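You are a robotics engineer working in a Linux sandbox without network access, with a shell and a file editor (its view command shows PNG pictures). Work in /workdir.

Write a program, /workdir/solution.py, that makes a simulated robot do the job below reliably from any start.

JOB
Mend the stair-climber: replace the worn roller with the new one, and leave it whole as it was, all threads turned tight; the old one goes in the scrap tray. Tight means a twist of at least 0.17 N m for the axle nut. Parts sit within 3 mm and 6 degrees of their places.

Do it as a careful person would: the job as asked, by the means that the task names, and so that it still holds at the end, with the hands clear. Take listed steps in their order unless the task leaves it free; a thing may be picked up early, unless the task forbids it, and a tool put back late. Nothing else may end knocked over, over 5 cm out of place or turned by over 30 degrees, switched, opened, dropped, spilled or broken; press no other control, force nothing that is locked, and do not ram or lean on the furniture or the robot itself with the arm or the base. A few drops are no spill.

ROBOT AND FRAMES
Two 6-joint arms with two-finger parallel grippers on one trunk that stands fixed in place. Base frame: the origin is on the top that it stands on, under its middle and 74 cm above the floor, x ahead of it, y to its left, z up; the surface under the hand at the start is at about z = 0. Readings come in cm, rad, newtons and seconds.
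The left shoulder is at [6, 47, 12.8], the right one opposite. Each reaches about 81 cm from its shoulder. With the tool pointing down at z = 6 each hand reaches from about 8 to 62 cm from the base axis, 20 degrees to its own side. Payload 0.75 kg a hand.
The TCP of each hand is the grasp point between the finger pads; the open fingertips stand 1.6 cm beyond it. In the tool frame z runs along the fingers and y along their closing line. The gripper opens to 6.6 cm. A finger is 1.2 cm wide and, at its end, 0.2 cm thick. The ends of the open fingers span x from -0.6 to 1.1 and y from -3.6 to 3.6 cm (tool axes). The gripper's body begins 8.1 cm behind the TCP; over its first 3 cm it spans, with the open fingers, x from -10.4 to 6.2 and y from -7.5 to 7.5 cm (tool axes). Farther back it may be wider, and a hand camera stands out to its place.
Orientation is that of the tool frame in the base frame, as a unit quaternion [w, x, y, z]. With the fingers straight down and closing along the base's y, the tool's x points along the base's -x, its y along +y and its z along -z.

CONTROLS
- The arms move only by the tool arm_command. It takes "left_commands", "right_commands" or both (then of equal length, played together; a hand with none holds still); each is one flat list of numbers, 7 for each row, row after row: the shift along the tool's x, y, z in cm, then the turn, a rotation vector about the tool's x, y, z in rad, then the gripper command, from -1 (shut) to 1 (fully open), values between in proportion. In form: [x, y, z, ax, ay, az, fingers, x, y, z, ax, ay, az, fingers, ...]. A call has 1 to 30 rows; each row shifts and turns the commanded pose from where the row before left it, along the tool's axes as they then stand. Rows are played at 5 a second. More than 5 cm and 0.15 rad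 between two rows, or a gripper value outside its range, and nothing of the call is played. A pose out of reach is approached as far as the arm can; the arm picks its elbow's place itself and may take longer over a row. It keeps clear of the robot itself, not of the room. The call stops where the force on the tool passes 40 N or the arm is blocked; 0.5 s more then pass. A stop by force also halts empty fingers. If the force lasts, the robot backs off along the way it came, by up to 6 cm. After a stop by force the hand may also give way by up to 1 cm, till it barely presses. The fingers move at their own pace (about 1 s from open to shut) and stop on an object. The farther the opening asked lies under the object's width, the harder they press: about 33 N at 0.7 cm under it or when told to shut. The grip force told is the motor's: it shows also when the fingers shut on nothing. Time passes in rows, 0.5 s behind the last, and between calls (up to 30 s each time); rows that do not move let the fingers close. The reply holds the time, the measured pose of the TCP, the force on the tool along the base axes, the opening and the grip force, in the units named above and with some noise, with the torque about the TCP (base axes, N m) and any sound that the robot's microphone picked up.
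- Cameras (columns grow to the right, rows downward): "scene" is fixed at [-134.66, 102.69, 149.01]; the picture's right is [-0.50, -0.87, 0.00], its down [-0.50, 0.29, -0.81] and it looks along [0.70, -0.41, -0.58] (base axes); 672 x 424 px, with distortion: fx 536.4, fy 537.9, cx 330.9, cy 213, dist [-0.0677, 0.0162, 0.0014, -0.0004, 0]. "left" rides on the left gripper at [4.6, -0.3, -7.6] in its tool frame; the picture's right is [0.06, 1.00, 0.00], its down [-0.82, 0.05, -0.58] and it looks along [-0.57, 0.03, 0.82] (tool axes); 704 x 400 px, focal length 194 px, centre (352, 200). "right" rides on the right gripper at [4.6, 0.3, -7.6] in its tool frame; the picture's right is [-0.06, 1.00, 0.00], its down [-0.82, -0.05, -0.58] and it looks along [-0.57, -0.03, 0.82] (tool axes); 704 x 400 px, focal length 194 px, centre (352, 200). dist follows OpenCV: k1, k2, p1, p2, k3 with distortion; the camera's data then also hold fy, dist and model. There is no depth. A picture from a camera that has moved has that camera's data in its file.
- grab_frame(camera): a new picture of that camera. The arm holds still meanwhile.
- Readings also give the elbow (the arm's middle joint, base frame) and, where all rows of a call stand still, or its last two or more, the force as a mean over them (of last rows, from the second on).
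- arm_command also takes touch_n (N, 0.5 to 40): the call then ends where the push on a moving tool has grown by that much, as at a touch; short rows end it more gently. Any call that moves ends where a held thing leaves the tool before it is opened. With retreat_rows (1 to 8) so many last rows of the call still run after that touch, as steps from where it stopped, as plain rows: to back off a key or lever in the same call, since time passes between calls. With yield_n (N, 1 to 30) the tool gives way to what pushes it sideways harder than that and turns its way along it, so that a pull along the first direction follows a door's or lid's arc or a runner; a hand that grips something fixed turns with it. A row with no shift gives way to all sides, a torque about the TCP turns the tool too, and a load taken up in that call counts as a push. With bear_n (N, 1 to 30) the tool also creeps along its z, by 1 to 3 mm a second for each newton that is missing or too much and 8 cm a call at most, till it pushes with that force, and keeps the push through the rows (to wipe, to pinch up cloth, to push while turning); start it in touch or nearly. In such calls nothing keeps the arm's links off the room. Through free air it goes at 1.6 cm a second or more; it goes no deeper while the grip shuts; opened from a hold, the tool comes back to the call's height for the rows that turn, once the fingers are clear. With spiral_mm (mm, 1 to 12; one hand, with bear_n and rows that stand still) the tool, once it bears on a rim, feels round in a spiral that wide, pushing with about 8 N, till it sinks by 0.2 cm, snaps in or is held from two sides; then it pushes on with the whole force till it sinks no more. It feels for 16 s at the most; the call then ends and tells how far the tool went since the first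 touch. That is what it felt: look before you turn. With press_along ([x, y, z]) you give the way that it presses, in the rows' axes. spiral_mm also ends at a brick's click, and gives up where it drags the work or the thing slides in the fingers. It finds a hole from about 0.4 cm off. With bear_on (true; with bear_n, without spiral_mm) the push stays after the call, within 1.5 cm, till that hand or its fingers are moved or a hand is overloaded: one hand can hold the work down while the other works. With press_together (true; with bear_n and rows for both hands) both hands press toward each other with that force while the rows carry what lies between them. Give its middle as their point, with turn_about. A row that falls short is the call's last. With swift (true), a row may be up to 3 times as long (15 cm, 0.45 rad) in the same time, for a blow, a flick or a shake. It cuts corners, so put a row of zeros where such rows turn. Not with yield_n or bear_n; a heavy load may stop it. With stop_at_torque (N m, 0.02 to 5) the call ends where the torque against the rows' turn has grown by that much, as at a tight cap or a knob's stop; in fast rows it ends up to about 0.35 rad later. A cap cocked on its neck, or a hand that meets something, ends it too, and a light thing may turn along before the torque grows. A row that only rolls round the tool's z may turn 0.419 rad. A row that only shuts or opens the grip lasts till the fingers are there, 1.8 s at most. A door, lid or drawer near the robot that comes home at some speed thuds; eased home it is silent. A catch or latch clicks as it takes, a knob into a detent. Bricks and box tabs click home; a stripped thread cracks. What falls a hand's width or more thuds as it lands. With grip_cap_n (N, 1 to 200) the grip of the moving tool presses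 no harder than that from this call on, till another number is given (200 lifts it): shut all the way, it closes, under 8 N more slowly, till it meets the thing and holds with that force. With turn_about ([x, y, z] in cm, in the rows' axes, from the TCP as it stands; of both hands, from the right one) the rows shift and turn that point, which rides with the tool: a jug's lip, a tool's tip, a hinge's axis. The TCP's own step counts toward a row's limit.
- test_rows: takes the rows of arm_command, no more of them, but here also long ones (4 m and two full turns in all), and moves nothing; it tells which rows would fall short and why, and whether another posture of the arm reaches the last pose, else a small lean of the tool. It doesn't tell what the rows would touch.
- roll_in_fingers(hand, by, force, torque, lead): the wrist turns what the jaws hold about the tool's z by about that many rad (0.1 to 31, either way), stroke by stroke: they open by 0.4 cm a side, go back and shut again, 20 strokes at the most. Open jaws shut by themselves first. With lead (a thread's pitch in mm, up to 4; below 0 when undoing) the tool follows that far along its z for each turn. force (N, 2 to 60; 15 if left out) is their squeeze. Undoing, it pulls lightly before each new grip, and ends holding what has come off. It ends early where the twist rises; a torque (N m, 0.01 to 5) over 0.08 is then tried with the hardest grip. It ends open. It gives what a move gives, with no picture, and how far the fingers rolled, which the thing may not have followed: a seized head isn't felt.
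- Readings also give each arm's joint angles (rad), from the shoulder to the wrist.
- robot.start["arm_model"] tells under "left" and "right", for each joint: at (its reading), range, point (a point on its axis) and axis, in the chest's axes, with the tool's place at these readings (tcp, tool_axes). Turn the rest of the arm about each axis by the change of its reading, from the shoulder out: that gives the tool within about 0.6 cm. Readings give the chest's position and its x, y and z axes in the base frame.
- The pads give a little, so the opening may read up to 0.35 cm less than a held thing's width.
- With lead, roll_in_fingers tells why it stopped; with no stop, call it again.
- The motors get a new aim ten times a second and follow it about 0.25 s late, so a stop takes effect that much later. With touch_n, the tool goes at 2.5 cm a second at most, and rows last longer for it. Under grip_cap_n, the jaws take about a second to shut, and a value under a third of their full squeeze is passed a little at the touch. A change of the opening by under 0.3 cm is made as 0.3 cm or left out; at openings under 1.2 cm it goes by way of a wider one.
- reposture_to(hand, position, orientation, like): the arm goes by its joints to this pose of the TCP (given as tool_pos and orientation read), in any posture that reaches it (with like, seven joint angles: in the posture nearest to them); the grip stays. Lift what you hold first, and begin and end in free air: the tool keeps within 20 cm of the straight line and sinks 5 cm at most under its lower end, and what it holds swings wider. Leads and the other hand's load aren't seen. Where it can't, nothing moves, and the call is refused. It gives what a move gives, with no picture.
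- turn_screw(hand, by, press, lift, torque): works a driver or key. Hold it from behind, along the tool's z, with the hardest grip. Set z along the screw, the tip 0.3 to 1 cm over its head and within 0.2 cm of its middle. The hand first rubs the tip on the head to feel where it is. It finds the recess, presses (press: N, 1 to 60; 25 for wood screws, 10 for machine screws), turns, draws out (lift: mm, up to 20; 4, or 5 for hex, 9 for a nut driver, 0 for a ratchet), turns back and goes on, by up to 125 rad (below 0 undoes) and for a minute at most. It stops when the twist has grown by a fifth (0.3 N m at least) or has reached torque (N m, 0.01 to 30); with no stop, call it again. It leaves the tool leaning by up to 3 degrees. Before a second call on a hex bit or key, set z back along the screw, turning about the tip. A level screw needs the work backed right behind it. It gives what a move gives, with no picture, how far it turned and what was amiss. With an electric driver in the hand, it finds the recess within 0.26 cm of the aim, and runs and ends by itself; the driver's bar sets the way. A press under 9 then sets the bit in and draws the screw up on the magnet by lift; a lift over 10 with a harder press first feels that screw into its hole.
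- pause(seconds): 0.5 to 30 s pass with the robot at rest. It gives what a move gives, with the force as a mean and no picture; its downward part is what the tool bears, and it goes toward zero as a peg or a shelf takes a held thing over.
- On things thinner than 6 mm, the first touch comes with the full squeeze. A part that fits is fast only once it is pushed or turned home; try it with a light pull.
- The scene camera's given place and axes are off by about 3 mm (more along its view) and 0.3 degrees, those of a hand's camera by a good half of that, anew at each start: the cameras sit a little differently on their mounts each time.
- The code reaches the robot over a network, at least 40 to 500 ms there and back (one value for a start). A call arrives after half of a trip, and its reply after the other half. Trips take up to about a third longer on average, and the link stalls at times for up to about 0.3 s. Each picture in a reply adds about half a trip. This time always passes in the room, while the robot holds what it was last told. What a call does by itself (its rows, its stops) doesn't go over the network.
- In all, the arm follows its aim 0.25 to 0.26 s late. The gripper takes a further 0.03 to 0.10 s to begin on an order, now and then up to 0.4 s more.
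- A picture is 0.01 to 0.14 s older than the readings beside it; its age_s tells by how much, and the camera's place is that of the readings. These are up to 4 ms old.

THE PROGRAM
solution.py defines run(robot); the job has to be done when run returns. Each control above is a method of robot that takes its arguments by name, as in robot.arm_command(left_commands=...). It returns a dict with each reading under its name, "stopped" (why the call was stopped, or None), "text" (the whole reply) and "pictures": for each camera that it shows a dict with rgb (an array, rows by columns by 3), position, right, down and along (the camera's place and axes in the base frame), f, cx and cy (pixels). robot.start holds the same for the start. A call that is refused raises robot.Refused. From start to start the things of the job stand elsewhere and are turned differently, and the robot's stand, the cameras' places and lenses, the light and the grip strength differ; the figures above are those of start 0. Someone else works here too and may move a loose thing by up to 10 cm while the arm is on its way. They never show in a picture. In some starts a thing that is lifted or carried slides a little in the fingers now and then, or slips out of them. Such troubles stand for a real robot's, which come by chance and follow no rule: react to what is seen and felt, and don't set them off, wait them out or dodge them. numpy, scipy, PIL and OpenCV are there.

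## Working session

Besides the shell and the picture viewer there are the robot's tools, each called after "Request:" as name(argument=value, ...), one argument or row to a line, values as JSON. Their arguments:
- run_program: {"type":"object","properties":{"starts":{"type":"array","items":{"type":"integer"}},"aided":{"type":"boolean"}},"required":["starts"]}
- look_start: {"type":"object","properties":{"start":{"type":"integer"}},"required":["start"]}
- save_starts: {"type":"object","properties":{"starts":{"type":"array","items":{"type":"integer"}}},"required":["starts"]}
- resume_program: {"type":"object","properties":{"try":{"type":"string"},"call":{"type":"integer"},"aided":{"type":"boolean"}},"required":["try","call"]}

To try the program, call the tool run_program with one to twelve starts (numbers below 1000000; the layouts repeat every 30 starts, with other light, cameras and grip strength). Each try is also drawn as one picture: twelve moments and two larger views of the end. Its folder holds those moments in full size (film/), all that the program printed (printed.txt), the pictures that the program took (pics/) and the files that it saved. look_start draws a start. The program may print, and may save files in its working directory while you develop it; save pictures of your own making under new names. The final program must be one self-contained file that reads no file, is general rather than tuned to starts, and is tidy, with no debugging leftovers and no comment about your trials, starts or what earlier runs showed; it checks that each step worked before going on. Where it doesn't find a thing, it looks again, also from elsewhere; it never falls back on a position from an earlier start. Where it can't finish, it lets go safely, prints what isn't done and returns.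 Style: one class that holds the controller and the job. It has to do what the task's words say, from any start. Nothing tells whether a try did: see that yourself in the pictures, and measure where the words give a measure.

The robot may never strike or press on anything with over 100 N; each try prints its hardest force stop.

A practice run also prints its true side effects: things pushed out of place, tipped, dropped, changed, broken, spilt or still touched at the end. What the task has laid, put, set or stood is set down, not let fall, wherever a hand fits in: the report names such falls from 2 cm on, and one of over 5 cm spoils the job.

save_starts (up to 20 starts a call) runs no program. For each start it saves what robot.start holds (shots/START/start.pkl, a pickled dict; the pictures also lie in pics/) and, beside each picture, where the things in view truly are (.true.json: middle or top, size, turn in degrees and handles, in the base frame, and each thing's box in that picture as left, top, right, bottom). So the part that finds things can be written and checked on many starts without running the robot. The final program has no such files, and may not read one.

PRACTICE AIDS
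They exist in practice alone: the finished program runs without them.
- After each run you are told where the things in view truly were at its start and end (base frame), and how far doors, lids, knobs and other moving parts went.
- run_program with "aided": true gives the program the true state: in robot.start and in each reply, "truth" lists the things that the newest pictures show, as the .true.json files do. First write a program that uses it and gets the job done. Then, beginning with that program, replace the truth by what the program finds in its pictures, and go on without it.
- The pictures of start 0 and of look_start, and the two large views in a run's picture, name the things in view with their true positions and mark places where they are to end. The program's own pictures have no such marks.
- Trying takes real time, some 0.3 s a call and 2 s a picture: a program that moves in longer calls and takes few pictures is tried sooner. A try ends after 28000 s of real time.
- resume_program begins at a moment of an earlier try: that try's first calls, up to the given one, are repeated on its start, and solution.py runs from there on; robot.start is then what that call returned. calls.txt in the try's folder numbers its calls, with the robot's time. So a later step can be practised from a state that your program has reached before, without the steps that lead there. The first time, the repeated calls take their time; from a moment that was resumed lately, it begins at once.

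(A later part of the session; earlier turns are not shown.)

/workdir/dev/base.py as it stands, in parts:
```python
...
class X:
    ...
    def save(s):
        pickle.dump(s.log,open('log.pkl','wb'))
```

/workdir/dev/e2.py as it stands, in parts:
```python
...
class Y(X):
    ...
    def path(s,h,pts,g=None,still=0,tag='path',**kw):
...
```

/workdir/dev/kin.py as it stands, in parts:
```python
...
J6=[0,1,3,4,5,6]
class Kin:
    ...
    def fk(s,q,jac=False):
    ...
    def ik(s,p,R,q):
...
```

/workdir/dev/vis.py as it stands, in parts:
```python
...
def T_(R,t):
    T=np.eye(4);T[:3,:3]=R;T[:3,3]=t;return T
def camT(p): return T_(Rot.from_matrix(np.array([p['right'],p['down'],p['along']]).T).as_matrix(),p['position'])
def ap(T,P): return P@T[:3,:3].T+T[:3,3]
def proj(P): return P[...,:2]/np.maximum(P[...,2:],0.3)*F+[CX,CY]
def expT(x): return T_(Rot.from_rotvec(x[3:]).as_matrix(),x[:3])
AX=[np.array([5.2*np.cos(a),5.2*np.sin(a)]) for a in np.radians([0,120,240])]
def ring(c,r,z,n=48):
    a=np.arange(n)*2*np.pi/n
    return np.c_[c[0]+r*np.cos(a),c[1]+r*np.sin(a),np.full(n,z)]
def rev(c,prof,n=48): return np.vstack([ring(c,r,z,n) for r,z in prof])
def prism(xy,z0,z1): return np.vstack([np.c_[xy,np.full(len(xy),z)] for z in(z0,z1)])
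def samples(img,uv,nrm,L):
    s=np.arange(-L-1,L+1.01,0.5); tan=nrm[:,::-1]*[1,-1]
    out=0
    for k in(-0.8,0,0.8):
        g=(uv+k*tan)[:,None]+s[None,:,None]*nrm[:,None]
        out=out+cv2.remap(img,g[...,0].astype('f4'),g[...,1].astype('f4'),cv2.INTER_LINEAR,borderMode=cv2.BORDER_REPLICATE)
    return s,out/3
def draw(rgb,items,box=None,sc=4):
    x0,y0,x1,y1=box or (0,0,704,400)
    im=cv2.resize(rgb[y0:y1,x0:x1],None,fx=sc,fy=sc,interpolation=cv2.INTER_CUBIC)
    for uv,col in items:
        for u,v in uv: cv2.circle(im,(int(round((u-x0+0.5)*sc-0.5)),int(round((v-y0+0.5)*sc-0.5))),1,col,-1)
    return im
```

View /workdir/m.png

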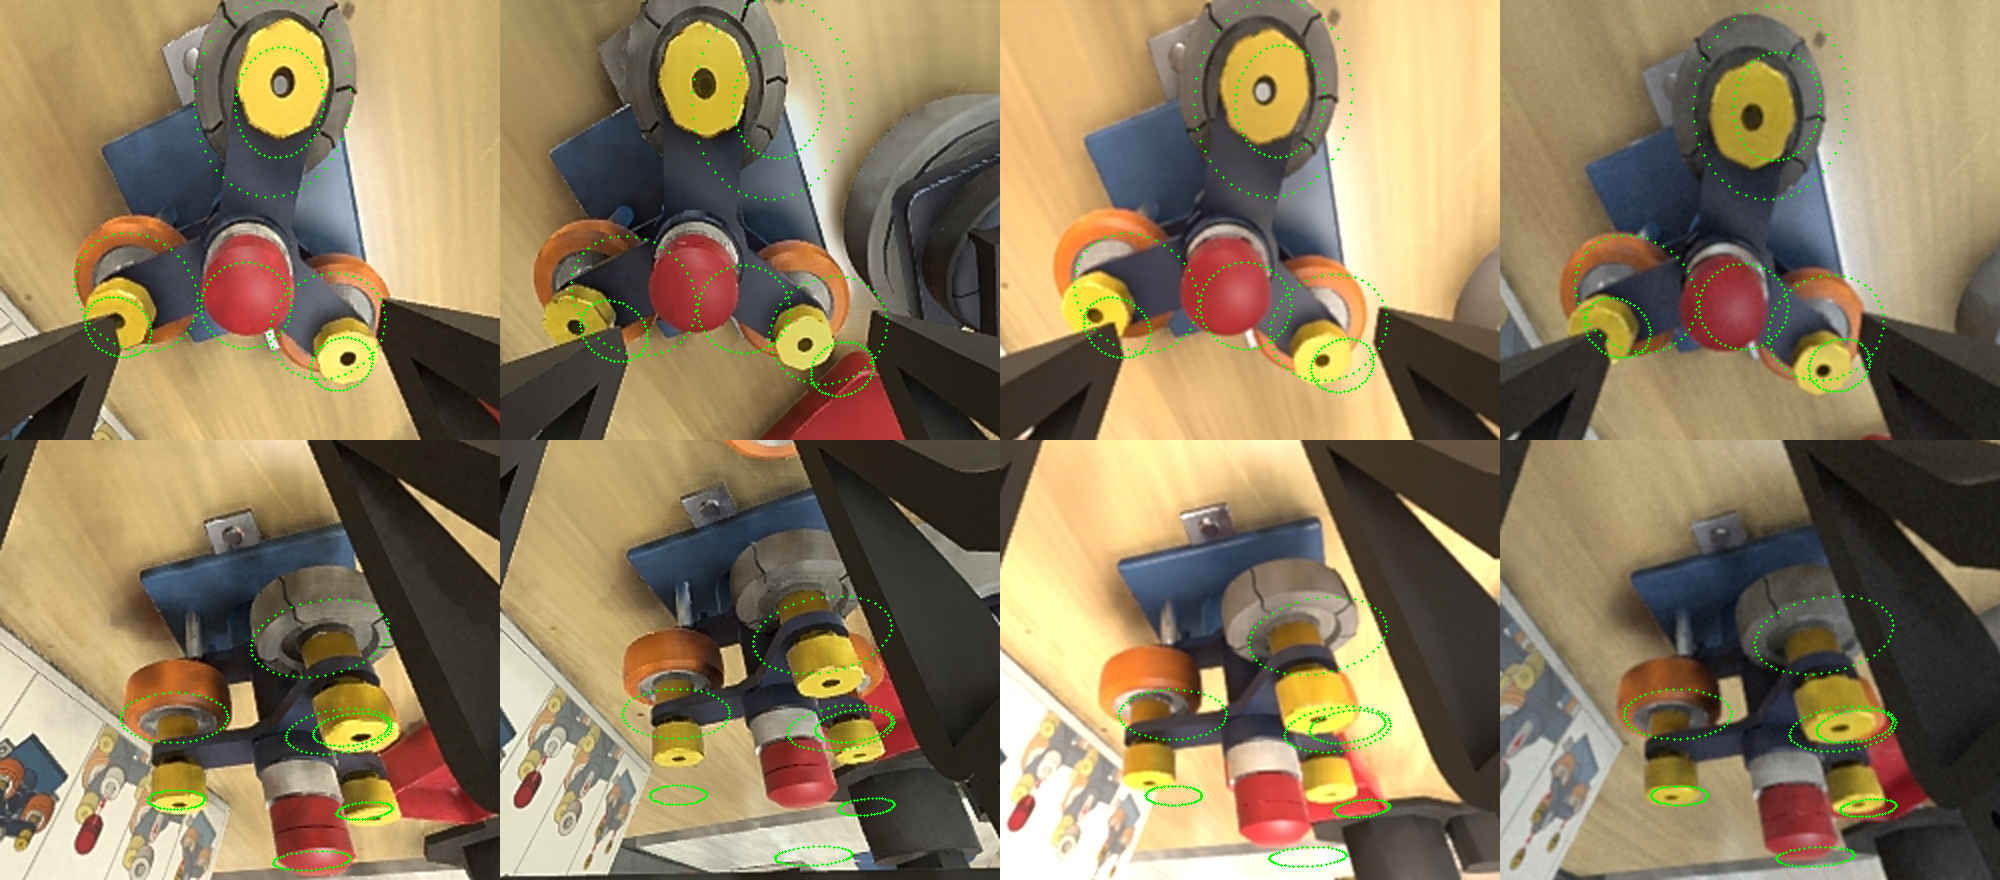

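```bash
cd /workdir; cat >> dev/vis.py <<'E'
def ramp(x,a,b): return np.clip((x-a)/(b-a),0,1)
def member(cls,c):
    r,g,b=c[...,0],c[...,1],c[...,2]; m=c.max(-1)+8
    if cls=='red': return ramp((r-g)/m,0.35,0.55)*ramp((g-b)/m,0.16,0.06)
    if cls=='orange': return ramp((r-g)/m,0.17,0.32)*ramp((g-b)/m,0.06,0.16)
    if cls=='yellow': return ramp((np.minimum(r,g)-b)/m,0.3,0.5)*ramp((r-g)/m,0.3,0.2)
    if cls=='blue': return ramp((b-r)/m,-0.1,0.15)
    if cls=='grey': return ramp((r-b)/m,0.35,0.2)*ramp((r-b)/m,-0.15,-0.05)
    if cls=='dark': return ramp(m,150,70)
    return None
def hull_samples(P,step=2.5):
    """P camera-frame convex cloud -> 3D silhouette samples, outward normals, polygon"""
    uv=proj(P); idx=cv2.convexHull(uv.astype('f4'),returnPoints=False)[:,0]
    idx=np.r_[idx,idx[0]]; poly=uv[idx]; d=np.diff(poly,axis=0); ln=np.maximum(np.hypot(*d.T),1e-6); cum=np.r_[0,np.cumsum(ln)]
    n=int(np.clip(cum[-1]/step,8,400)); s=(np.arange(n)+0.5)*cum[-1]/n; k=np.searchsorted(cum,s)-1; f=(s-cum[k])/ln[k]
    A,B=P[idx[k]],P[idx[k+1]]; f=f*A[:,2]/(f*A[:,2]+(1-f)*B[:,2])
    return A+f[:,None]*(B-A), (d/ln[:,None])[k][:,::-1]*[1,-1], poly
def find_edges(img,uv,nrm,cls,L):
    s,c=samples(img,uv,nrm,L+1)
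    g=np.linalg.norm(c[:,2:]-c[:,:-2],axis=-1); s=s[1:-1]
    lum=c.mean(-1)[:,1:-1]; resp=np.minimum(g/(0.25*lum+12),1.5)
    neg=cls.startswith('!'); m=member(cls.lstrip('!'),c)
    if m is not None:
        m=np.pad(m,((0,0),(2,2)),'edge'); dm=m[:,:-6]-m[:,6:]
        resp=resp*np.clip(-dm if neg else dm,0,1)
    resp=resp*np.exp(-0.5*(s/L)**2); resp[:,:3]=0; resp[:,-3:]=0
    k=resp.argmax(1); i=np.arange(len(k)); w=resp[i,k]
    win=np.clip(k[:,None]+np.arange(-2,3),0,len(s)-1); k=win[i,g[i[:,None],win].argmax(1)]
    win=np.clip(k[:,None]+np.arange(-2,3),0,len(s)-1); gw=g[i[:,None],win]; gw=np.maximum(gw-0.4*gw.max(1,keepdims=True),0)+1e-6
    return (gw*s[win]).sum(1)/gw.sum(1), np.minimum(w,0.6)/0.6*(w>0.12)
def visible(prims,T,mask):
    """prims: (name,cloud,cls,solid) sorted near to far"""
    mask=mask.copy(); out=[]
    for name,cloud,cls,solid in prims:
        P=ap(T,cloud)
        if P[:,2].min()<1: continue
        S,n,poly=hull_samples(P); uv=proj(S); u,v=np.round(uv).astype(int).T
        ok=(u>2)&(u<701)&(v>2)&(v<397); ok[ok]=mask[v[ok],u[ok]]==0
        if cls and ok.any(): out.append((name,cls,S[ok],n[ok]))
        if solid:
            pl=np.round(np.clip(poly,-3000,3000)*8).astype('i4'); cv2.fillConvexPoly(mask,pl,1,shift=3); cv2.polylines(mask,[pl],True,1,3,shift=3)
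    return out
def order(prims,T):
    eye=np.linalg.inv(T)[:3,3]
    return sorted(prims,key=lambda p:(-round(p[1][:,2].min(),1),np.hypot(*(p[1].mean(0)-eye)[:2])))
def fit(img,prims,T,mask,Ls=(7,5,3,2,2),prior=None):
    prims=order(prims,T); T0=T
    for L in Ls:
        S=[];N=[];D=[];W=[];nm=[]
        for name,cls,s,n in visible(prims,T,mask):
            d,w=find_edges(img,proj(s),n,cls,L); S.append(s);N.append(n);D.append(d);W.append(w);nm+=[name]*len(s)
        S,N,D,W=map(np.concatenate,(S,N,D,W)); hit=proj(S)+N*D[:,None]; B=ap(np.linalg.inv(T),S)
        for it in range(6):
            S=ap(T,B); r=((hit-proj(S))*N).sum(1)
            g=np.c_[N*F/S[:,2:],-(N*S[:,:2]).sum(1)*F/S[:,2]**2]; J=np.c_[g,np.cross(S,g)]
            c=max(0.6,L*0.6**it); w=W/(1+(r/c)**2)**2
            Hs=(J.T*w)@J+np.diag([1,1,1,100,100,100.])*1
            T=expT(np.linalg.solve(Hs,(J.T*w)@r))@T
    return T,dict(hit=hit,w=w,r=r,nm=np.array(nm),uv=proj(S),H=Hs)
def coarse(img,prims,T,mask,R=45):
    """image shift that best lays the coloured parts over their colours"""
    lab=np.zeros((400,704),'u1'); classes=['red','orange','yellow','blue']
    for name,cloud,cls,solid in order(prims,T)[::-1]:
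        if solid:
            poly=cv2.convexHull(np.clip(proj(ap(T,cloud)),-3000,3000).astype('i4')); cv2.fillConvexPoly(lab,poly,classes.index(cls)+1 if cls in classes else 9)
    sc=0
    for k,c in enumerate(classes):
        t=(lab==k+1).astype('f4')
        if t.sum()<20: continue
        m=(member(c,img)*(mask==0)).astype('f4')
        sc=sc+cv2.matchTemplate(np.pad(m,R),t,cv2.TM_CCORR)/np.sqrt(t.sum())
    v,u=np.unravel_index(sc.argmax(),sc.shape); c=ap(T,np.array([0,0,6.]))
    T=T.copy(); T[:2,3]+=np.array([u-R,v-R])*c[2]/F
    return T
def fingers_dark(img):
    m=((img.max(-1)<85)&(img[...,2]<img[...,0]+12)).astype('u1'); m=cv2.morphologyEx(m,cv2.MORPH_OPEN,np.ones((5,5),'u1'))
    n,l=cv2.connectedComponents(m); keep=set(l[395,[5,30,60,640,670,700]])-{0}
    return cv2.dilate(np.isin(l,list(keep)).astype('u1'),np.ones((5,5),'u1'))
E
cat > dev/geo.py <<'E'
from vis import *
G=dict(bx0=-5,bx1=5,by0=-5,by1=5,bz=0.6,rr=2.75,rc=0.25,rcz=0.25,rh=1.7,rhz=5.6,nr=1.2,nc=0.05,hr=0.3,cr=1.4,cz=10.6,cr2=0.9,aw=1.27,boss=1.9,hubr=2.2,th=0.)
def arm(k,w,z0,z1):
    return np.vstack([rev(AX[k],[(w,z0),(w,z1)],32),rev((0,0),[(w,z0),(w,z1)],12)])
def model(g):
    P=[('base',prism(np.array([[g['bx0'],g['by0']],[g['bx1'],g['by0']],[g['bx1'],g['by1']],[g['bx0'],g['by1']]],float),0,g['bz']),'blue',1)]
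    for k,a in enumerate(AX):
        P.append((f'roller{k}',rev(a,[(g['rr']-g['rc'],3.7),(g['rr'],3.7+g['rcz']),(g['rr'],5.7-g['rcz']),(g['rr']-g['rc'],5.7)]),'orange' if k<2 else 'any',1))
        if k<2: P.append((f'hubring{k}',ring(a,g['rh'],g['rhz']),'!orange',0))
        P.append((f'spacer{k}',rev(a,[(1.05,5.7),(1.05,6.7)]),None,1))
        P.append((f'arm{k}',arm(k,g['aw'],6.7,7.2),'blue',1))
        P.append((f'iarm{k}',arm(k,1.3,3.0,3.7),None,1))
        P.append((f'nut{k}',rev(a,[(g['nr'],7.2),(g['nr'],8.8-g['nc']),(g['nr']-g['nc'],8.8)]),'yellow',1))
        P.append((f'hole{k}',ring(a,g['hr'],8.8,24),'!yellow',0))
    P.append(('hub',rev((0,0),[(g['hubr'],6.75),(g['hubr'],7.2)]),None,1))
    P.append(('boss',rev((0,0),[(g['boss'],7.2),(g['boss'],8.2)]),None,1))
    P.append(('collar',rev((0,0),[(1.5,8.2),(1.5,9.2)]),None,1))
    P.append(('cap',rev((0,0),[(g['cr'],9.3),(g['cr'],g['cz']),(g['cr2'],11.0),(0.3,11.1)]),'red',1))
    return P
E
cat > dev/t1.py <<'E'
import sys,pickle
from geo import *
from PIL import Image
from scipy.optimize import least_squares
np.set_printoptions(linewidth=200,suppress=True,precision=2)
V=[]
for s,H in [(1,(26.5,-10)),(3,(11.5,-5)),(16,(16.5,-10)),(15,(16.5,-10))]:
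    L=[r for t,r,c in pickle.load(open(f'runs/005_start{s}/log.pkl','rb')) if t=='pic' and 'right' in r['pictures']]
    for k in range(10):
        p=L[k]['pictures']['right']; T=np.linalg.inv(camT(p))@T_(np.eye(3),[*H,0]); img=p['rgb'].astype('f4')
        mask=fingers_dark(img); T1=coarse(img,model(G),T,mask)
        V.append(dict(s=s,k=k,img=img,mask=mask,T=T1,T0=T,rgb=p['rgb'],r=L[k],H=H))
g=dict(G); keys=[k for k in g if k not in('boss','hubr','th','nc')]
def sdist(cloud,T,pts):
    poly=cv2.convexHull(proj(ap(T,cloud)).astype('f4'),returnPoints=False)[:,0]; poly=proj(ap(T,cloud))[poly]
    d=np.roll(poly,-1,0)-poly; n=d[:,::-1]*[1,-1]/np.maximum(np.hypot(*d.T),1e-6)[:,None]
    return (pts@n.T-(poly*n).sum(1)).max(1)
for rnd in range(7):
    M=model(g)
    for v in V: v['T'],v['i']=fit(v['img'],M,v['T'],v['mask'],(10,7,5,3,3) if rnd<3 else (4,3,2))
    if rnd==6:break
    A=0;b=0
    for v in V:
        # wide association for the base
        def res(M,T):
            return np.concatenate([sdist(p[1],T,v['i']['hit'][v['i']['nm']==p[0]]) for p in M if (v['i']['nm']==p[0]).any()])
        ww=np.concatenate([(v['i']['w'][v['i']['nm']==p[0]]>1e-3)*1. for p in M if (v['i']['nm']==p[0]).any()])
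        r0=res(M,v['T']); w=ww/(1+(r0/(1.5 if rnd<3 else 0.6))**2)**2
        Jg=np.array([(res(model({**g,k:g[k]+0.01}),v['T'])-r0)/0.01 for k in keys]).T
        Jp=np.array([(res(M,expT(e*1e-3)@v['T'])-r0)/1e-3 for e in np.eye(6)]).T
        Pm=np.linalg.solve((Jp.T*w)@Jp,(Jp.T*w)); Jg=Jg-Jp@(Pm@Jg); r0=r0-Jp@(Pm@r0)
        A=A+(Jg.T*w)@Jg; b=b+(Jg.T*w)@r0
    d=-np.linalg.solve(A+np.eye(len(keys))*20,b)
    for k,x in zip(keys,d): g[k]+=x
    print({k:round(float(g[k]),2) for k in keys})
ims=[]
for v in V:
    i=v['i']; E=np.linalg.inv(v['T'])@v['T0']; tcp=np.array(v['r']['right_tool_pos'])-[*v['H'],0]
    print(v['s'],v['k'],len(i['w']),round(i['w'].mean(),2),'dp',ap(E,tcp)-tcp,'dR',Rot.from_matrix(E[:3,:3]).as_rotvec(degrees=True))
    if v['k'] in(3,6,9): ims.append(draw(v['rgb'],[(i['uv'][i['w']>0.3],(0,255,0)),(i['uv'][i['w']<=0.3],(255,0,255))],(230,0,480,220) if v['k']==3 else (230,50,480,270) if v['k']==6 else (270,180,520,400),2))
Image.fromarray(np.vstack([np.hstack(ims[k::3]) for k in range(3)])).save('m.png')
pickle.dump((g,[(v['s'],v['k'],v['T']) for v in V]),open('dev/t1.pkl','wb'))
E
time PYTHONPATH=dev python3 dev/t1.py
```

```text
Traceback (most recent call last):
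  File "/workdir/dev/t1.py", line 2, in <module>
    from geo import *
  File "/workdir/dev/geo.py", line 1, in <module>
    from vis import *
  File "/workdir/dev/vis.py", line 1, in <module>
    import numpy as np, cv2
ModuleNotFoundError: No module named 'cv2'

real	0m0.156s
user	0m0.169s
sys	0m0.035s
```

View /workdir/m.png

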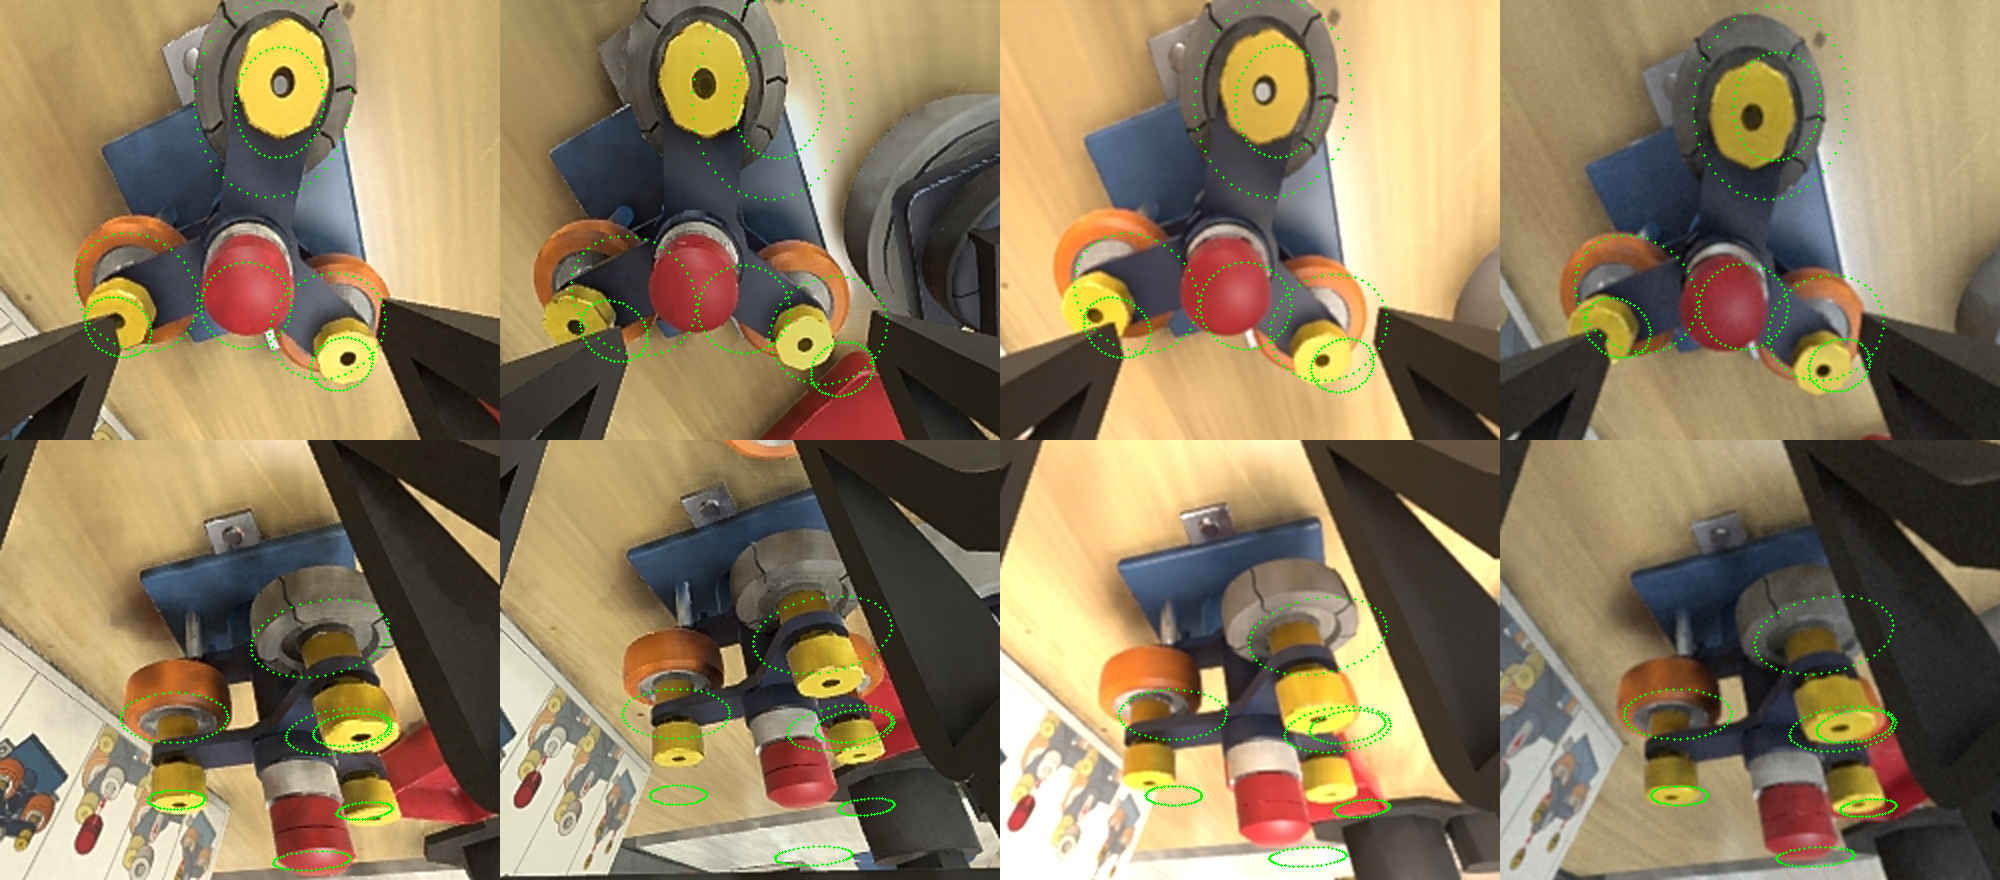

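```bash
cd /workdir; time python3 dev/t1.py
```

```text
{'bx0': -5.26, 'bx1': 5.23, 'by0': -5.14, 'by1': 5.28, 'bz': 0.63, 'rr': 2.76, 'rc': 0.27, 'rcz': 0.35, 'rh': 1.81, 'rhz': 5.58, 'nr': 1.19, 'hr': 0.31, 'cr': 1.41, 'cz': 10.68, 'cr2': 0.94, 'aw': 1.28}
{'bx0': -5.39, 'bx1': 5.38, 'by0': -5.24, 'by1': 5.39, 'bz': 0.75, 'rr': 2.76, 'rc': 0.25, 'rcz': 0.39, 'rh': 1.86, 'rhz': 5.58, 'nr': 1.18, 'hr': 0.31, 'cr': 1.41, 'cz': 10.7, 'cr2': 0.97, 'aw': 1.28}
{'bx0': -5.42, 'bx1': 5.42, 'by0': -5.34, 'by1': 5.43, 'bz': 0.69, 'rr': 2.77, 'rc': 0.22, 'rcz': 0.41, 'rh': 1.89, 'rhz': 5.6, 'nr': 1.18, 'hr': 0.31, 'cr': 1.41, 'cz': 10.7, 'cr2': 1.01, 'aw': 1.28}
{'bx0': -5.42, 'bx1': 5.42, 'by0': -5.37, 'by1': 5.45, 'bz': 0.68, 'rr': 2.77, 'rc': 0.2, 'rcz': 0.43, 'rh': 1.91, 'rhz': 5.6, 'nr': 1.18, 'hr': 0.31, 'cr': 1.41, 'cz': 10.71, 'cr2': 1.02, 'aw': 1.29}
{'bx0': -5.43, 'bx1': 5.42, 'by0': -5.39, 'by1': 5.45, 'bz': 0.68, 'rr': 2.78, 'rc': 0.19, 'rcz': 0.45, 'rh': 1.92, 'rhz': 5.6, 'nr': 1.18, 'hr': 0.31, 'cr': 1.41, 'cz': 10.72, 'cr2': 1.03, 'aw': 1.29}
{'bx0': -5.43, 'bx1': 5.42, 'by0': -5.4, 'by1': 5.45, 'bz': 0.68, 'rr': 2.78, 'rc': 0.19, 'rcz': 0.47, 'rh': 1.93, 'rhz': 5.6, 'nr': 1.18, 'hr': 0.31, 'cr': 1.4, 'cz': 10.73, 'cr2': 1.03, 'aw': 1.3}
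1 0 252 0.6 dp [ 0.2   0.15 -0.35] dR [ 0.58 -1.02 -0.79]
1 1 258 0.56 dp [ 0.21  0.21 -0.29] dR [-0.05 -1.02 -0.71]
1 2 477 0.64 dp [ 0.2   0.36 -0.3 ] dR [ 0.35 -0.71 -0.65]
1 3 552 0.59 dp [ 0.16  0.38 -0.34] dR [ 0.41 -0.79 -0.52]
1 4 505 0.54 dp [ 0.15  0.41 -0.32] dR [ 0.47 -0.46 -0.55]
1 5 568 0.64 dp [ 0.13  0.42 -0.33] dR [ 0.32 -0.96 -0.56]
1 6 465 0.57 dp [ 0.19  0.31 -0.38] dR [ 0.51 -1.01 -0.51]
1 7 603 0.62 dp [ 0.25  0.19 -0.35] dR [ 0.28 -1.01 -0.51]
1 8 617 0.59 dp [-0.04  0.41 -0.33] dR [ 0.43 -0.64 -0.51]
1 9 435 0.43 dp [ 0.11  0.3  -0.3 ] dR [-0.11 -0.87 -0.62]
3 0 237 0.47 dp [-0.9   0.56  0.31] dR [ 4.23  0.48 -3.76]
3 1 169 0.45 dp [-0.67  0.67  0.23] dR [ 3.92  0.11 -3.82]
3 2 470 0.61 dp [-1.21  0.52  0.5 ] dR [ 4.18  1.59 -3.77]
3 3 551 0.54 dp [-1.22  0.6   0.52] dR [ 4.18  1.53 -4.09]
3 4 535 0.55 dp [-0.95  0.6   0.47] dR [ 4.35  1.4  -4.17]
3 5 567 0.58 dp [-1.26  0.6   0.51] dR [ 3.87  1.71 -4.08]
3 6 435 0.55 dp [-1.37  0.59  0.46] dR [ 4.13  1.66 -4.18]
3 7 528 0.6 dp [-1.43  0.75  0.54] dR [ 4.18  1.36 -4.04]
3 8 638 0.56 dp [-0.91  0.65  0.51] dR [ 4.04  1.8  -4.12]
3 9 397 0.47 dp [-1.21  0.63  0.43] dR [ 3.71  1.04 -4.84]
16 0 210 0.5 dp [-0.25 -0.27 -0.1 ] dR [3.15 0.52 2.8 ]
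16 1 147 0.37 dp [-1.66  1.76  0.8 ] dR [-1.86 -1.41 -0.55]
16 2 476 0.5 dp [-0.45  0.22  0.01] dR [2.17 0.63 2.63]
16 3 569 0.49 dp [-0.48  0.3   0.03] dR [2.24 0.47 2.44]
16 4 535 0.44 dp [-0.34  0.25 -0.01] dR [2.57 0.56 2.43]
16 5 551 0.51 dp [-0.52  0.31  0.03] dR [2.08 0.46 2.53]
16 6 449 0.5 dp [-0.55  0.25 -0.05] dR [2.27 0.29 2.46]
16 7 571 0.54 dp [-0.56  0.3   0.02] dR [1.9  0.25 2.59]
16 8 636 0.51 dp [-0.43  0.31  0.01] dR [2.43 0.67 2.43]
16 9 447 0.38 dp [-0.49  0.26  0.1 ] dR [ 1.32 -0.09  1.89]
15 0 205 0.55 dp [-0.54 -0.14 -0.16] dR [1.59 0.85 0.01]
15 1 278 0.06 dp [ 2.   15.98 -7.08] dR [-61.42   4.18  13.93]
15 2 458 0.52 dp [-0.58 -0.07 -0.12] dR [ 0.93  0.93 -0.19]
15 3 541 0.49 dp [-0.64 -0.07 -0.09] dR [ 0.93  0.76 -0.35]
15 4 497 0.45 dp [-0.5  -0.17 -0.13] dR [ 1.22  1.09 -0.36]
15 5 575 0.5 dp [-0.62 -0.06 -0.13] dR [ 0.84  0.69 -0.38]
15 6 452 0.46 dp [-0.67  0.01 -0.16] dR [ 1.06  0.58 -0.43]
15 7 585 0.54 dp [-0.54  0.25 -0.11] dR [ 0.9   0.42 -0.31]
15 8 603 0.48 dp [-0.37 -0.32 -0.12] dR [ 0.71  0.99 -0.26]
15 9 367 0.41 dp [-0.7  -0.09 -0.14] dR [ 0.8   0.32 -0.95]
real	0m24.293s
user	0m23.469s
sys	0m0.554s
```

View /workdir/m.png

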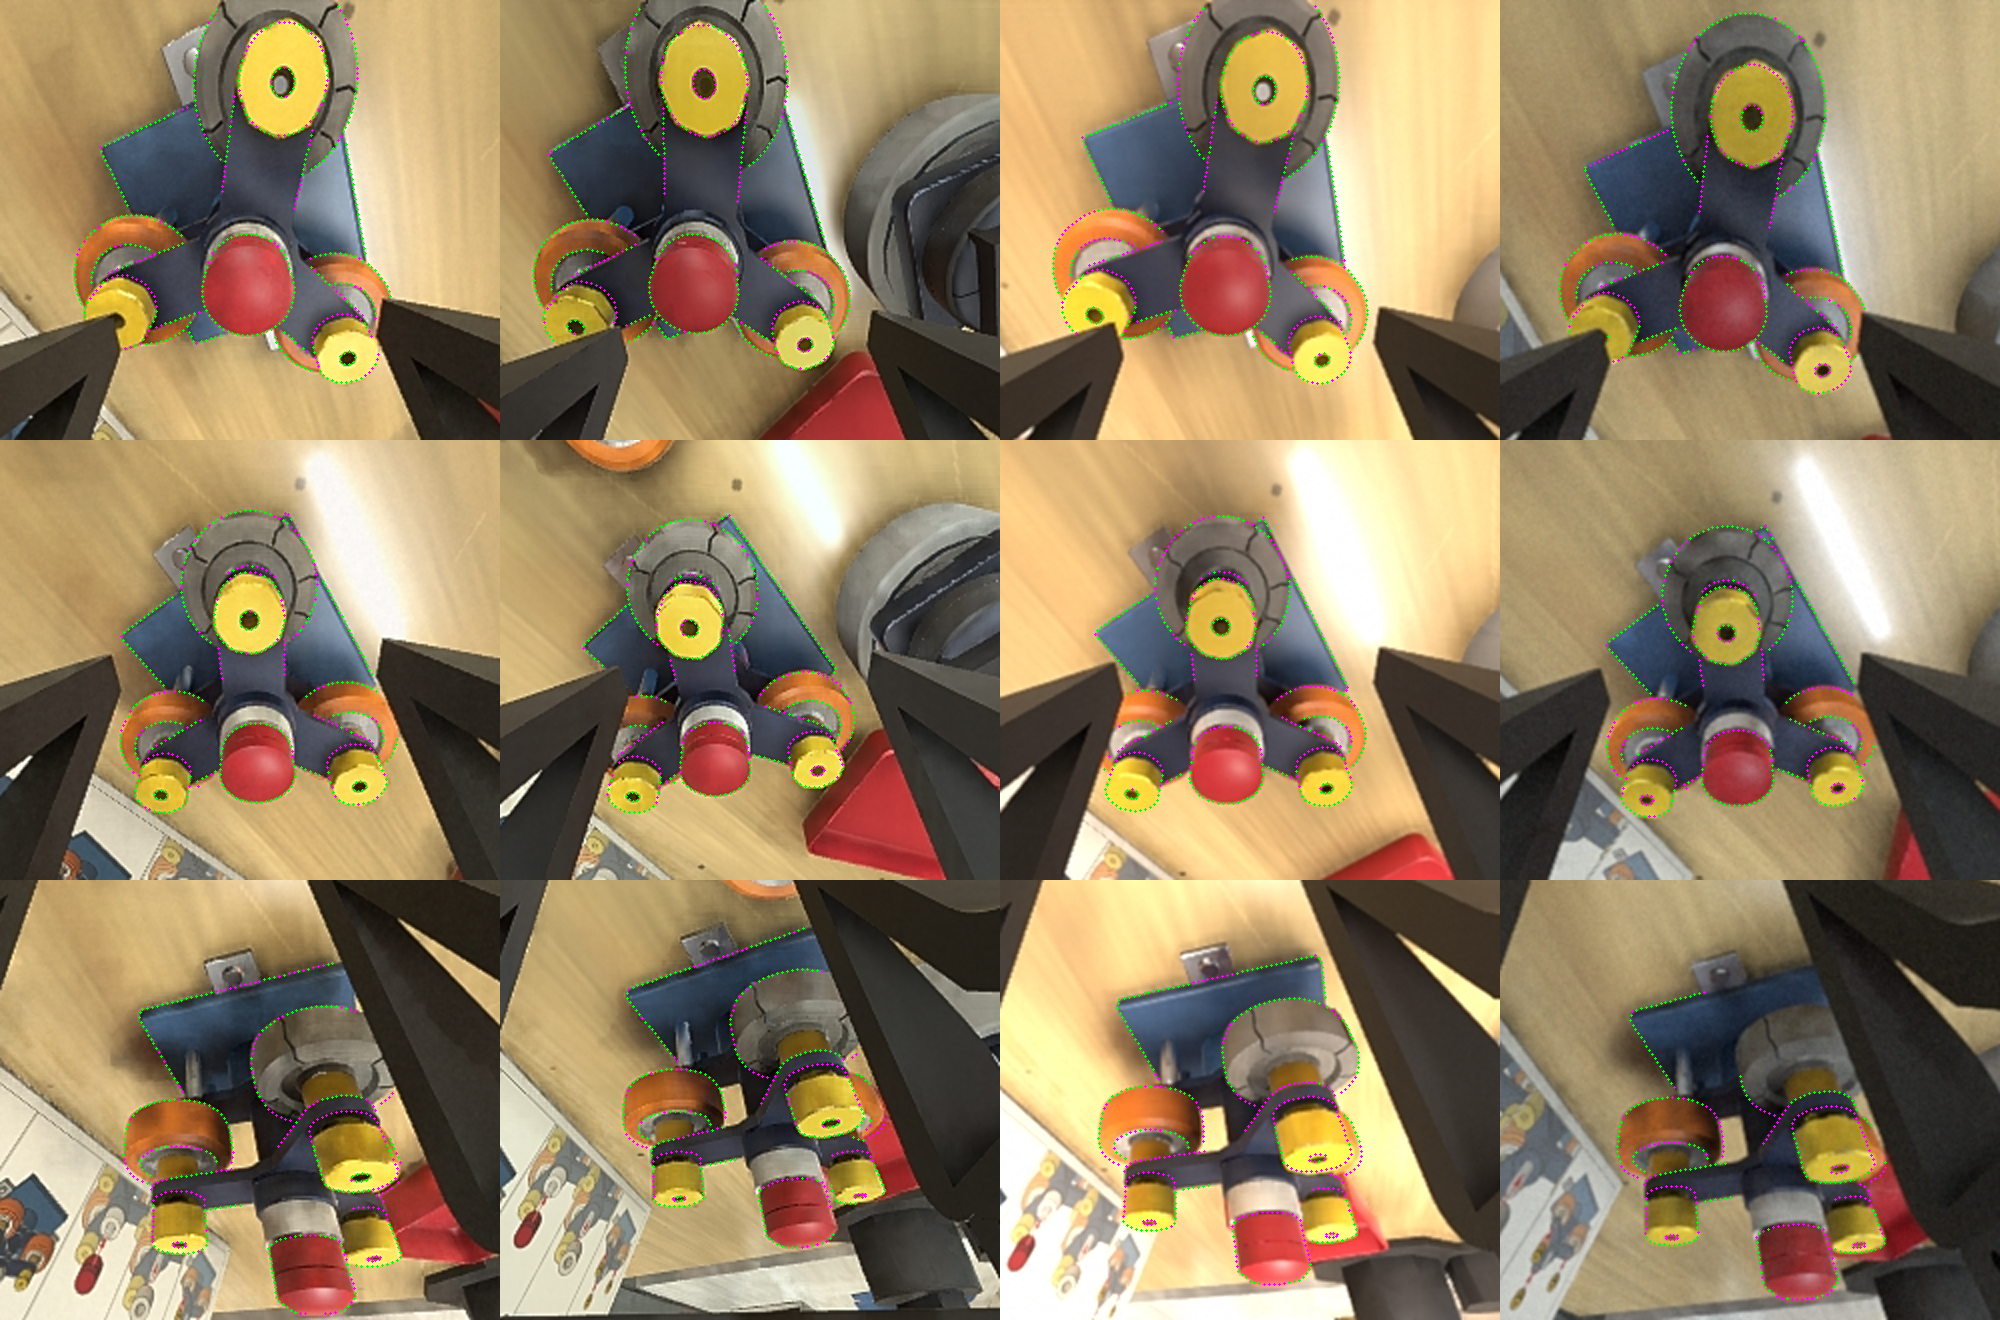

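```bash
cd /workdir
python3 - <<'E'
import sys,pickle,numpy as np
sys.path.insert(0,'dev')
from vis import *
from PIL import Image
L=[r for t,r,c in pickle.load(open(f'runs/005_start16/log.pkl','rb')) if t=='pic' and 'right' in r['pictures']]
ims=[]
for k in (9,10):
    p=L[k]['pictures']['right']; w=L[k]['right_width']
    Tt=T_(Rot.from_quat(np.roll(L[k]['right_orientation'],-1)).as_matrix(),L[k]['right_tool_pos'])
    C=np.linalg.inv(Tt)@camT(p); print(np.round(C,4),w)
    P=np.array([[x,y,z] for x in(-0.6,0,0.6) for y in(-w/2,w/2) for z in np.arange(-3,1.7,0.2)])
    im=(255*(p['rgb']/255.)**0.5).astype('u1')
    ims.append(draw(im,[(proj(ap(np.linalg.inv(C),P)),(0,255,0))],(190,130,520,400),3))
Image.fromarray(np.hstack(ims)).save('m.png')
E
```

```text
[[-6.0100e-02 -8.1680e-01 -5.7380e-01  4.5952e+00]
 [ 9.9820e-01 -4.9300e-02 -3.4400e-02  2.2070e-01]
 [-2.0000e-04 -5.7480e-01  8.1830e-01 -7.6601e+00]
 [ 0.0000e+00  0.0000e+00  0.0000e+00  1.0000e+00]] 6.59
[[-5.9400e-02 -8.1620e-01 -5.7470e-01  4.6120e+00]
 [ 9.9820e-01 -4.8100e-02 -3.4900e-02  2.3410e-01]
 [ 8.0000e-04 -5.7580e-01  8.1760e-01 -7.6899e+00]
 [ 0.0000e+00  0.0000e+00  0.0000e+00  1.0000e+00]] 3.31
```

View /workdir/m.png

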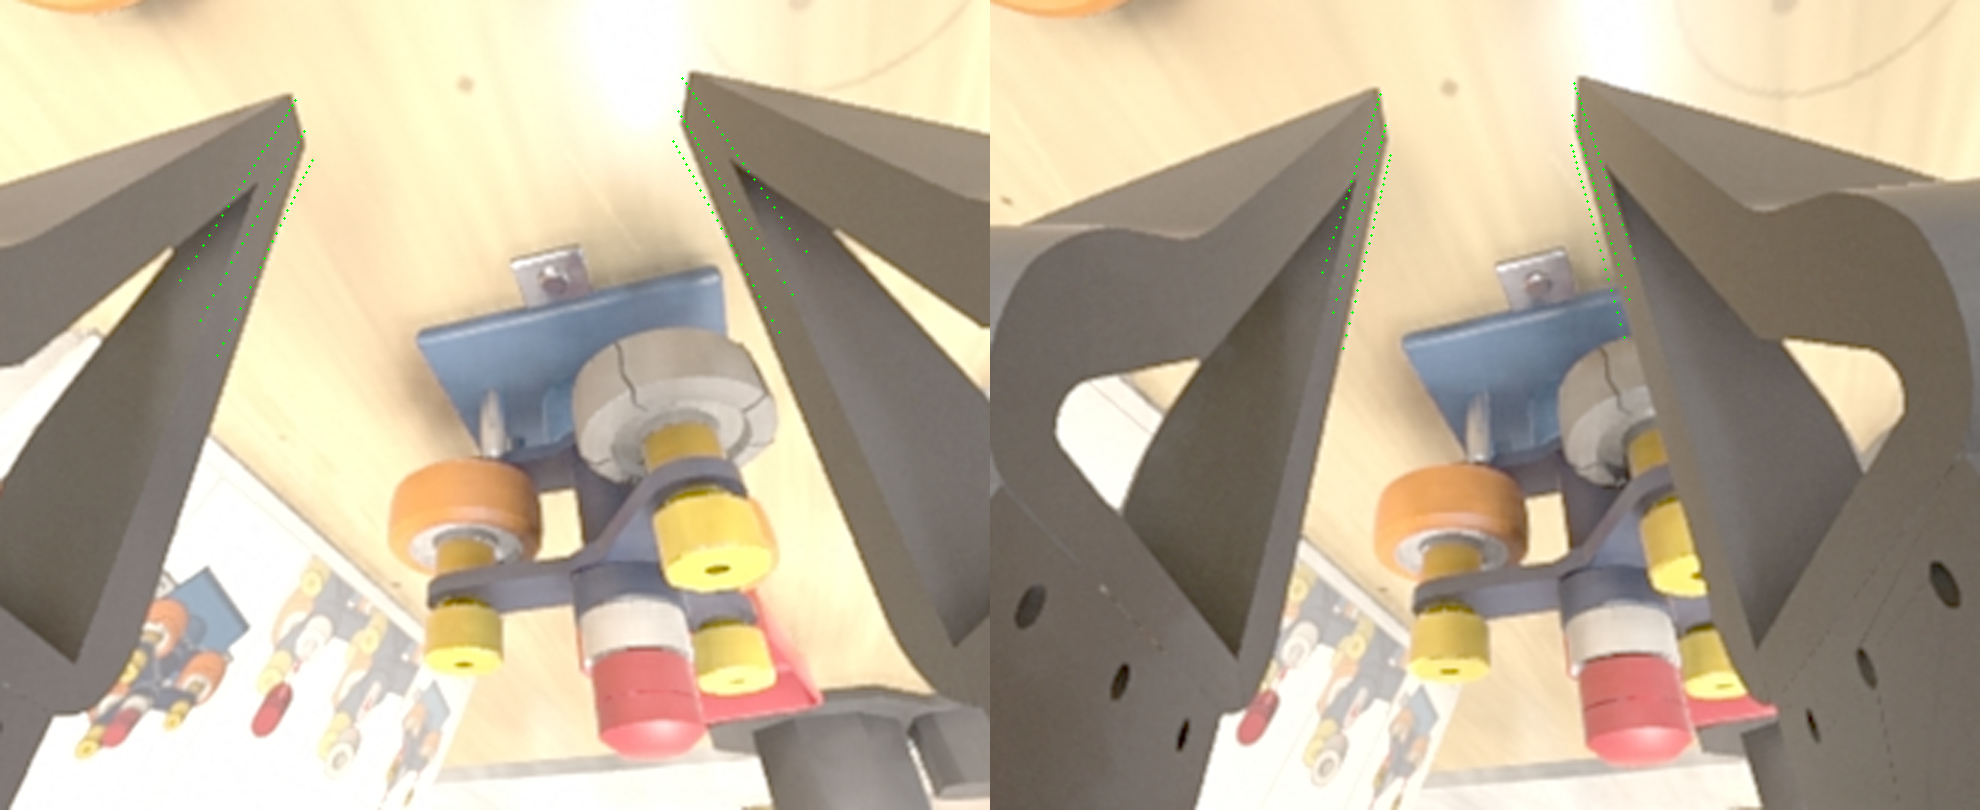

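```bash
cd /workdir; cat > dev/t2.py <<'E'
import sys,pickle
from geo import *
from PIL import Image
np.set_printoptions(linewidth=200,suppress=True,precision=2)
def toolT(r,h): return T_(Rot.from_quat(np.roll(r[h+'_orientation'],-1)).as_matrix(),r[h+'_tool_pos'])
Cs={h:[] for h in('left','right')}; groups=[]
for i in range(40):
    s=pickle.load(open(f'shots/{i}/start.pkl','rb'))
    for h in Cs:
        Cs[h].append(np.linalg.inv(toolT(s,h))@camT(s['pictures'][h])); groups.append(dict(h=h,v=[(s['pictures'][h]['rgb'],s[h+'_width'])],id=i))
for s in (1,3,16,15):
    L=[r for t,r,c in pickle.load(open(f'runs/005_start{s}/log.pkl','rb')) if t=='pic' and 'right' in r['pictures']]
    groups[2*s+1]['v']+=[(r['pictures']['right']['rgb'],r['right_width']) for r in L[9:12]]
C={h:T_(Rot.from_matrix([c[:3,:3] for c in Cs[h]]).mean().as_matrix(),np.mean([c[:3,3] for c in Cs[h]],0)) for h in Cs}
for h in C: print(h,np.round(C[h][:3,3],3),np.round(Rot.from_matrix(C[h][:3,:3]).as_rotvec(),4))
g=dict(xa=0.6,xb=0.0,xc=-0.9,xd=1.0,yd=2.2,y0=0.0,t=0.1,z=1.6)
def lines(g,w):
    out=[]
    for sg in(-1,1):
        y=lambda v:sg*(w/2+g['y0']+v)
        A=[g['xa'],y(0),g['z']];A2=[g['xa'],y(g['t']),g['z']];B=[g['xb'],y(0),g['z']];Cc=[g['xc'],y(0),-4];D=[g['xd'],y(g['yd']),-1.5]
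        for a,b,n in((A2,D,24),(B,A,7),(Cc,B,40)):
            f=np.linspace(0.08,0.92,n)[:,None]; out.append((np.array(a)+f*(np.array(b)-a),sg))
    return out
def geom(g,w,Cm):
    U=[];N=[]
    for P,sg in lines(g,w):
        uv=proj(ap(np.linalg.inv(Cm),P)); d=uv[-1]-uv[0]; d/=np.hypot(*d); U.append(uv); N.append(np.tile(sg*np.array([d[1],-d[0]]),(len(P),1)))
    return np.vstack(U),np.vstack(N)
keys=[k for k in g if k not in('t',)]
for gr in groups: gr['x']=np.zeros(6)
PR=np.diag(1/np.array([0.15]*3+[0.003]*3)**2)
for rnd in range(12):
    A=np.eye(len(keys))*1;b=0;L=12 if rnd<5 else 3
    for gr in groups:
        cm=lambda x:T_(np.eye(3),x[:3])@C[gr['h']]@expT(np.r_[0,0,0,x[3:]])
        Jg=[];Jp=[];R=[];W=[]
        for rgb,w in gr['v']:
            uv,n=geom(g,w,cm(gr['x'])); d,wt=find_edges(rgb.astype('f4'),uv,n,'dark',L); R.append(d); W.append(wt/(1+(d/(L/3))**2)**2*2)
            Jg.append(np.array([((geom({**g,k:g[k]+.01},w,cm(gr['x']))[0]-uv)*n).sum(1)/.01 for k in keys]).T)
            Jp.append(np.array([((geom(g,w,cm(gr['x']+e*1e-3))[0]-uv)*n).sum(1)/1e-3 for e in np.eye(6)]).T)
        Jg,Jp,R,W=map(np.concatenate,(Jg,Jp,R,W)); Hp=np.linalg.inv((Jp.T*W)@Jp+PR); bp=(Jp.T*W)@R-PR@gr['x']; X=(Jg.T*W)@Jp
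        A=A+(Jg.T*W)@Jg-X@Hp@X.T; b=b+(Jg.T*W)@R-X@Hp@bp; gr['u']=(Hp,bp,X); gr['q']=(W.mean()/2,np.sqrt((W*R*R).sum()/W.sum()))
    d=np.linalg.solve(A,b)
    for k,x in zip(keys,d): g[k]+=x
    for gr in groups: Hp,bp,X=gr['u']; gr['x']=gr['x']+Hp@(bp-X.T@d)
print({k:round(float(v),3) for k,v in g.items()}, np.sqrt(np.diag(np.linalg.inv(A))))
X=np.array([gr['x'] for gr in groups]); print(X.mean(0),X.std(0)*[1,1,1,57,57,57],abs(X).max(0)); Q=np.array([gr['q'] for gr in groups]); print(Q.mean(0),Q.min(0),Q.max(0))
for s in (1,3,16,15): print(s,groups[2*s+1]['x']*[1,1,1,57,57,57])
# kinematic model
from kin import *
from scipy.optimize import least_squares
_,Ts=pickle.load(open('dev/t1.pkl','rb'))
for s,H in [(1,(26.5,-10)),(3,(11.5,-5)),(16,(16.5,-10)),(15,(16.5,-10))]:
    L=[r for t,r,c in pickle.load(open(f'runs/005_start{s}/log.pkl','rb')) if t=='pic' and 'right' in r['pictures']]
    K=Kin(pickle.load(open(f'shots/{s}/start.pkl','rb')),'right'); D=[]
    for ss,k,T in Ts:
        if ss==s and k>=2 or (ss==s and k==0):
            Tn=camT(L[k]['pictures']['right'])@np.linalg.inv(C['right']); q=K.ik(Tn[:3,3],Tn[:3,:3],np.array(L[k]['right_joint angles'])[J6]); D.append((q,T_(np.eye(3),[*H,0])@np.linalg.inv(T)))
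    def res(x):
        o=[]
        for q,Tc in D:
            p,R,J=K.fk(q,True); dq=x[:6].copy()
            dq[1]+=x[12]*-J[2,1]/40; dq[2]+=x[13]*-J[2,2]/30
            p,R=K.fk(q+dq); M=T_(R,p)@T_(np.eye(3),x[6:9])@C['right']@expT(np.r_[0,0,0,x[9:12]]); E=Tc@np.linalg.inv(M)
            o.append(np.r_[(ap(E,p)-p)/0.05,Rot.from_matrix(E[:3,:3]).as_rotvec(degrees=True)/0.25])
        return np.r_[np.concatenate(o),x/np.r_[[0.05]*6,[0.2]*3,[0.003]*3,0.02,0.02]]
    r=least_squares(res,np.zeros(14)); print(s,'off',np.degrees(r.x[:6]),'cam',r.x[6:9],np.degrees(r.x[9:])); print(np.sqrt((r.fun[:-14].reshape(-1,6)**2).mean(0))*np.r_[[0.05]*3,[.25]*3])
E
time python3 dev/t2.py
```

```text
left [ 4.64 -0.28 -7.62] [-0.49 -0.46  1.46]
right [ 4.64  0.27 -7.68] [-0.47 -0.5   1.57]
{'xa': 0.75, 'xb': -0.288, 'xc': -1.302, 'xd': 1.531, 'yd': 1.21, 'y0': 0.13, 't': 0.1, 'z': 1.894} [0.02 0.02 0.02 0.02 0.03 0.   0.02]
[-0.    0.01  0.    0.    0.   -0.  ] [0.14 0.09 0.19 0.1  0.19 0.16] [0.32 0.2  0.51 0.01 0.01 0.01]
[0.86 0.16] [0.56 0.08] [0.97 0.36]
1 [-0.19 -0.09  0.17 -0.02  0.05  0.06]
3 [ 0.27 -0.07 -0.34  0.36  0.12  0.23]
16 [ 0.03 -0.07  0.1   0.21  0.01 -0.02]
15 [0.17 0.2  0.06 0.28 0.65 0.24]
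1 off [ 0.35 -0.52  0.94 -0.5  -0.72  1.01] cam [-0.2  -0.08  0.35] [-0.07 -0.04 -0.02  0.36 -0.77]
[0.04 0.04 0.03 0.14 0.17 0.09]
3 off [ 0.62 -2.06  1.23  2.05 -3.2   4.32] cam [0.38 0.05 0.05] [-0.12  0.02  0.03  0.8  -0.52]
[0.12 0.07 0.04 0.27 0.21 0.11]
16 off [ 0.25 -2.37  1.57  1.1  -1.25 -2.44] cam [ 0.1  -0.05  0.43] [-0.11  0.04  0.02  1.38 -1.09]
[0.11 0.14 0.07 0.48 0.26 0.1 ]
15 off [-0.09 -1.15  1.29  0.92 -0.5   0.09] cam [0.21 0.27 0.24] [-0.12  0.13  0.08  0.65 -0.84]
[0.06 0.06 0.02 0.18 0.21 0.11]
real	0m6.188s
user	0m5.903s
sys	0m0.265s
```

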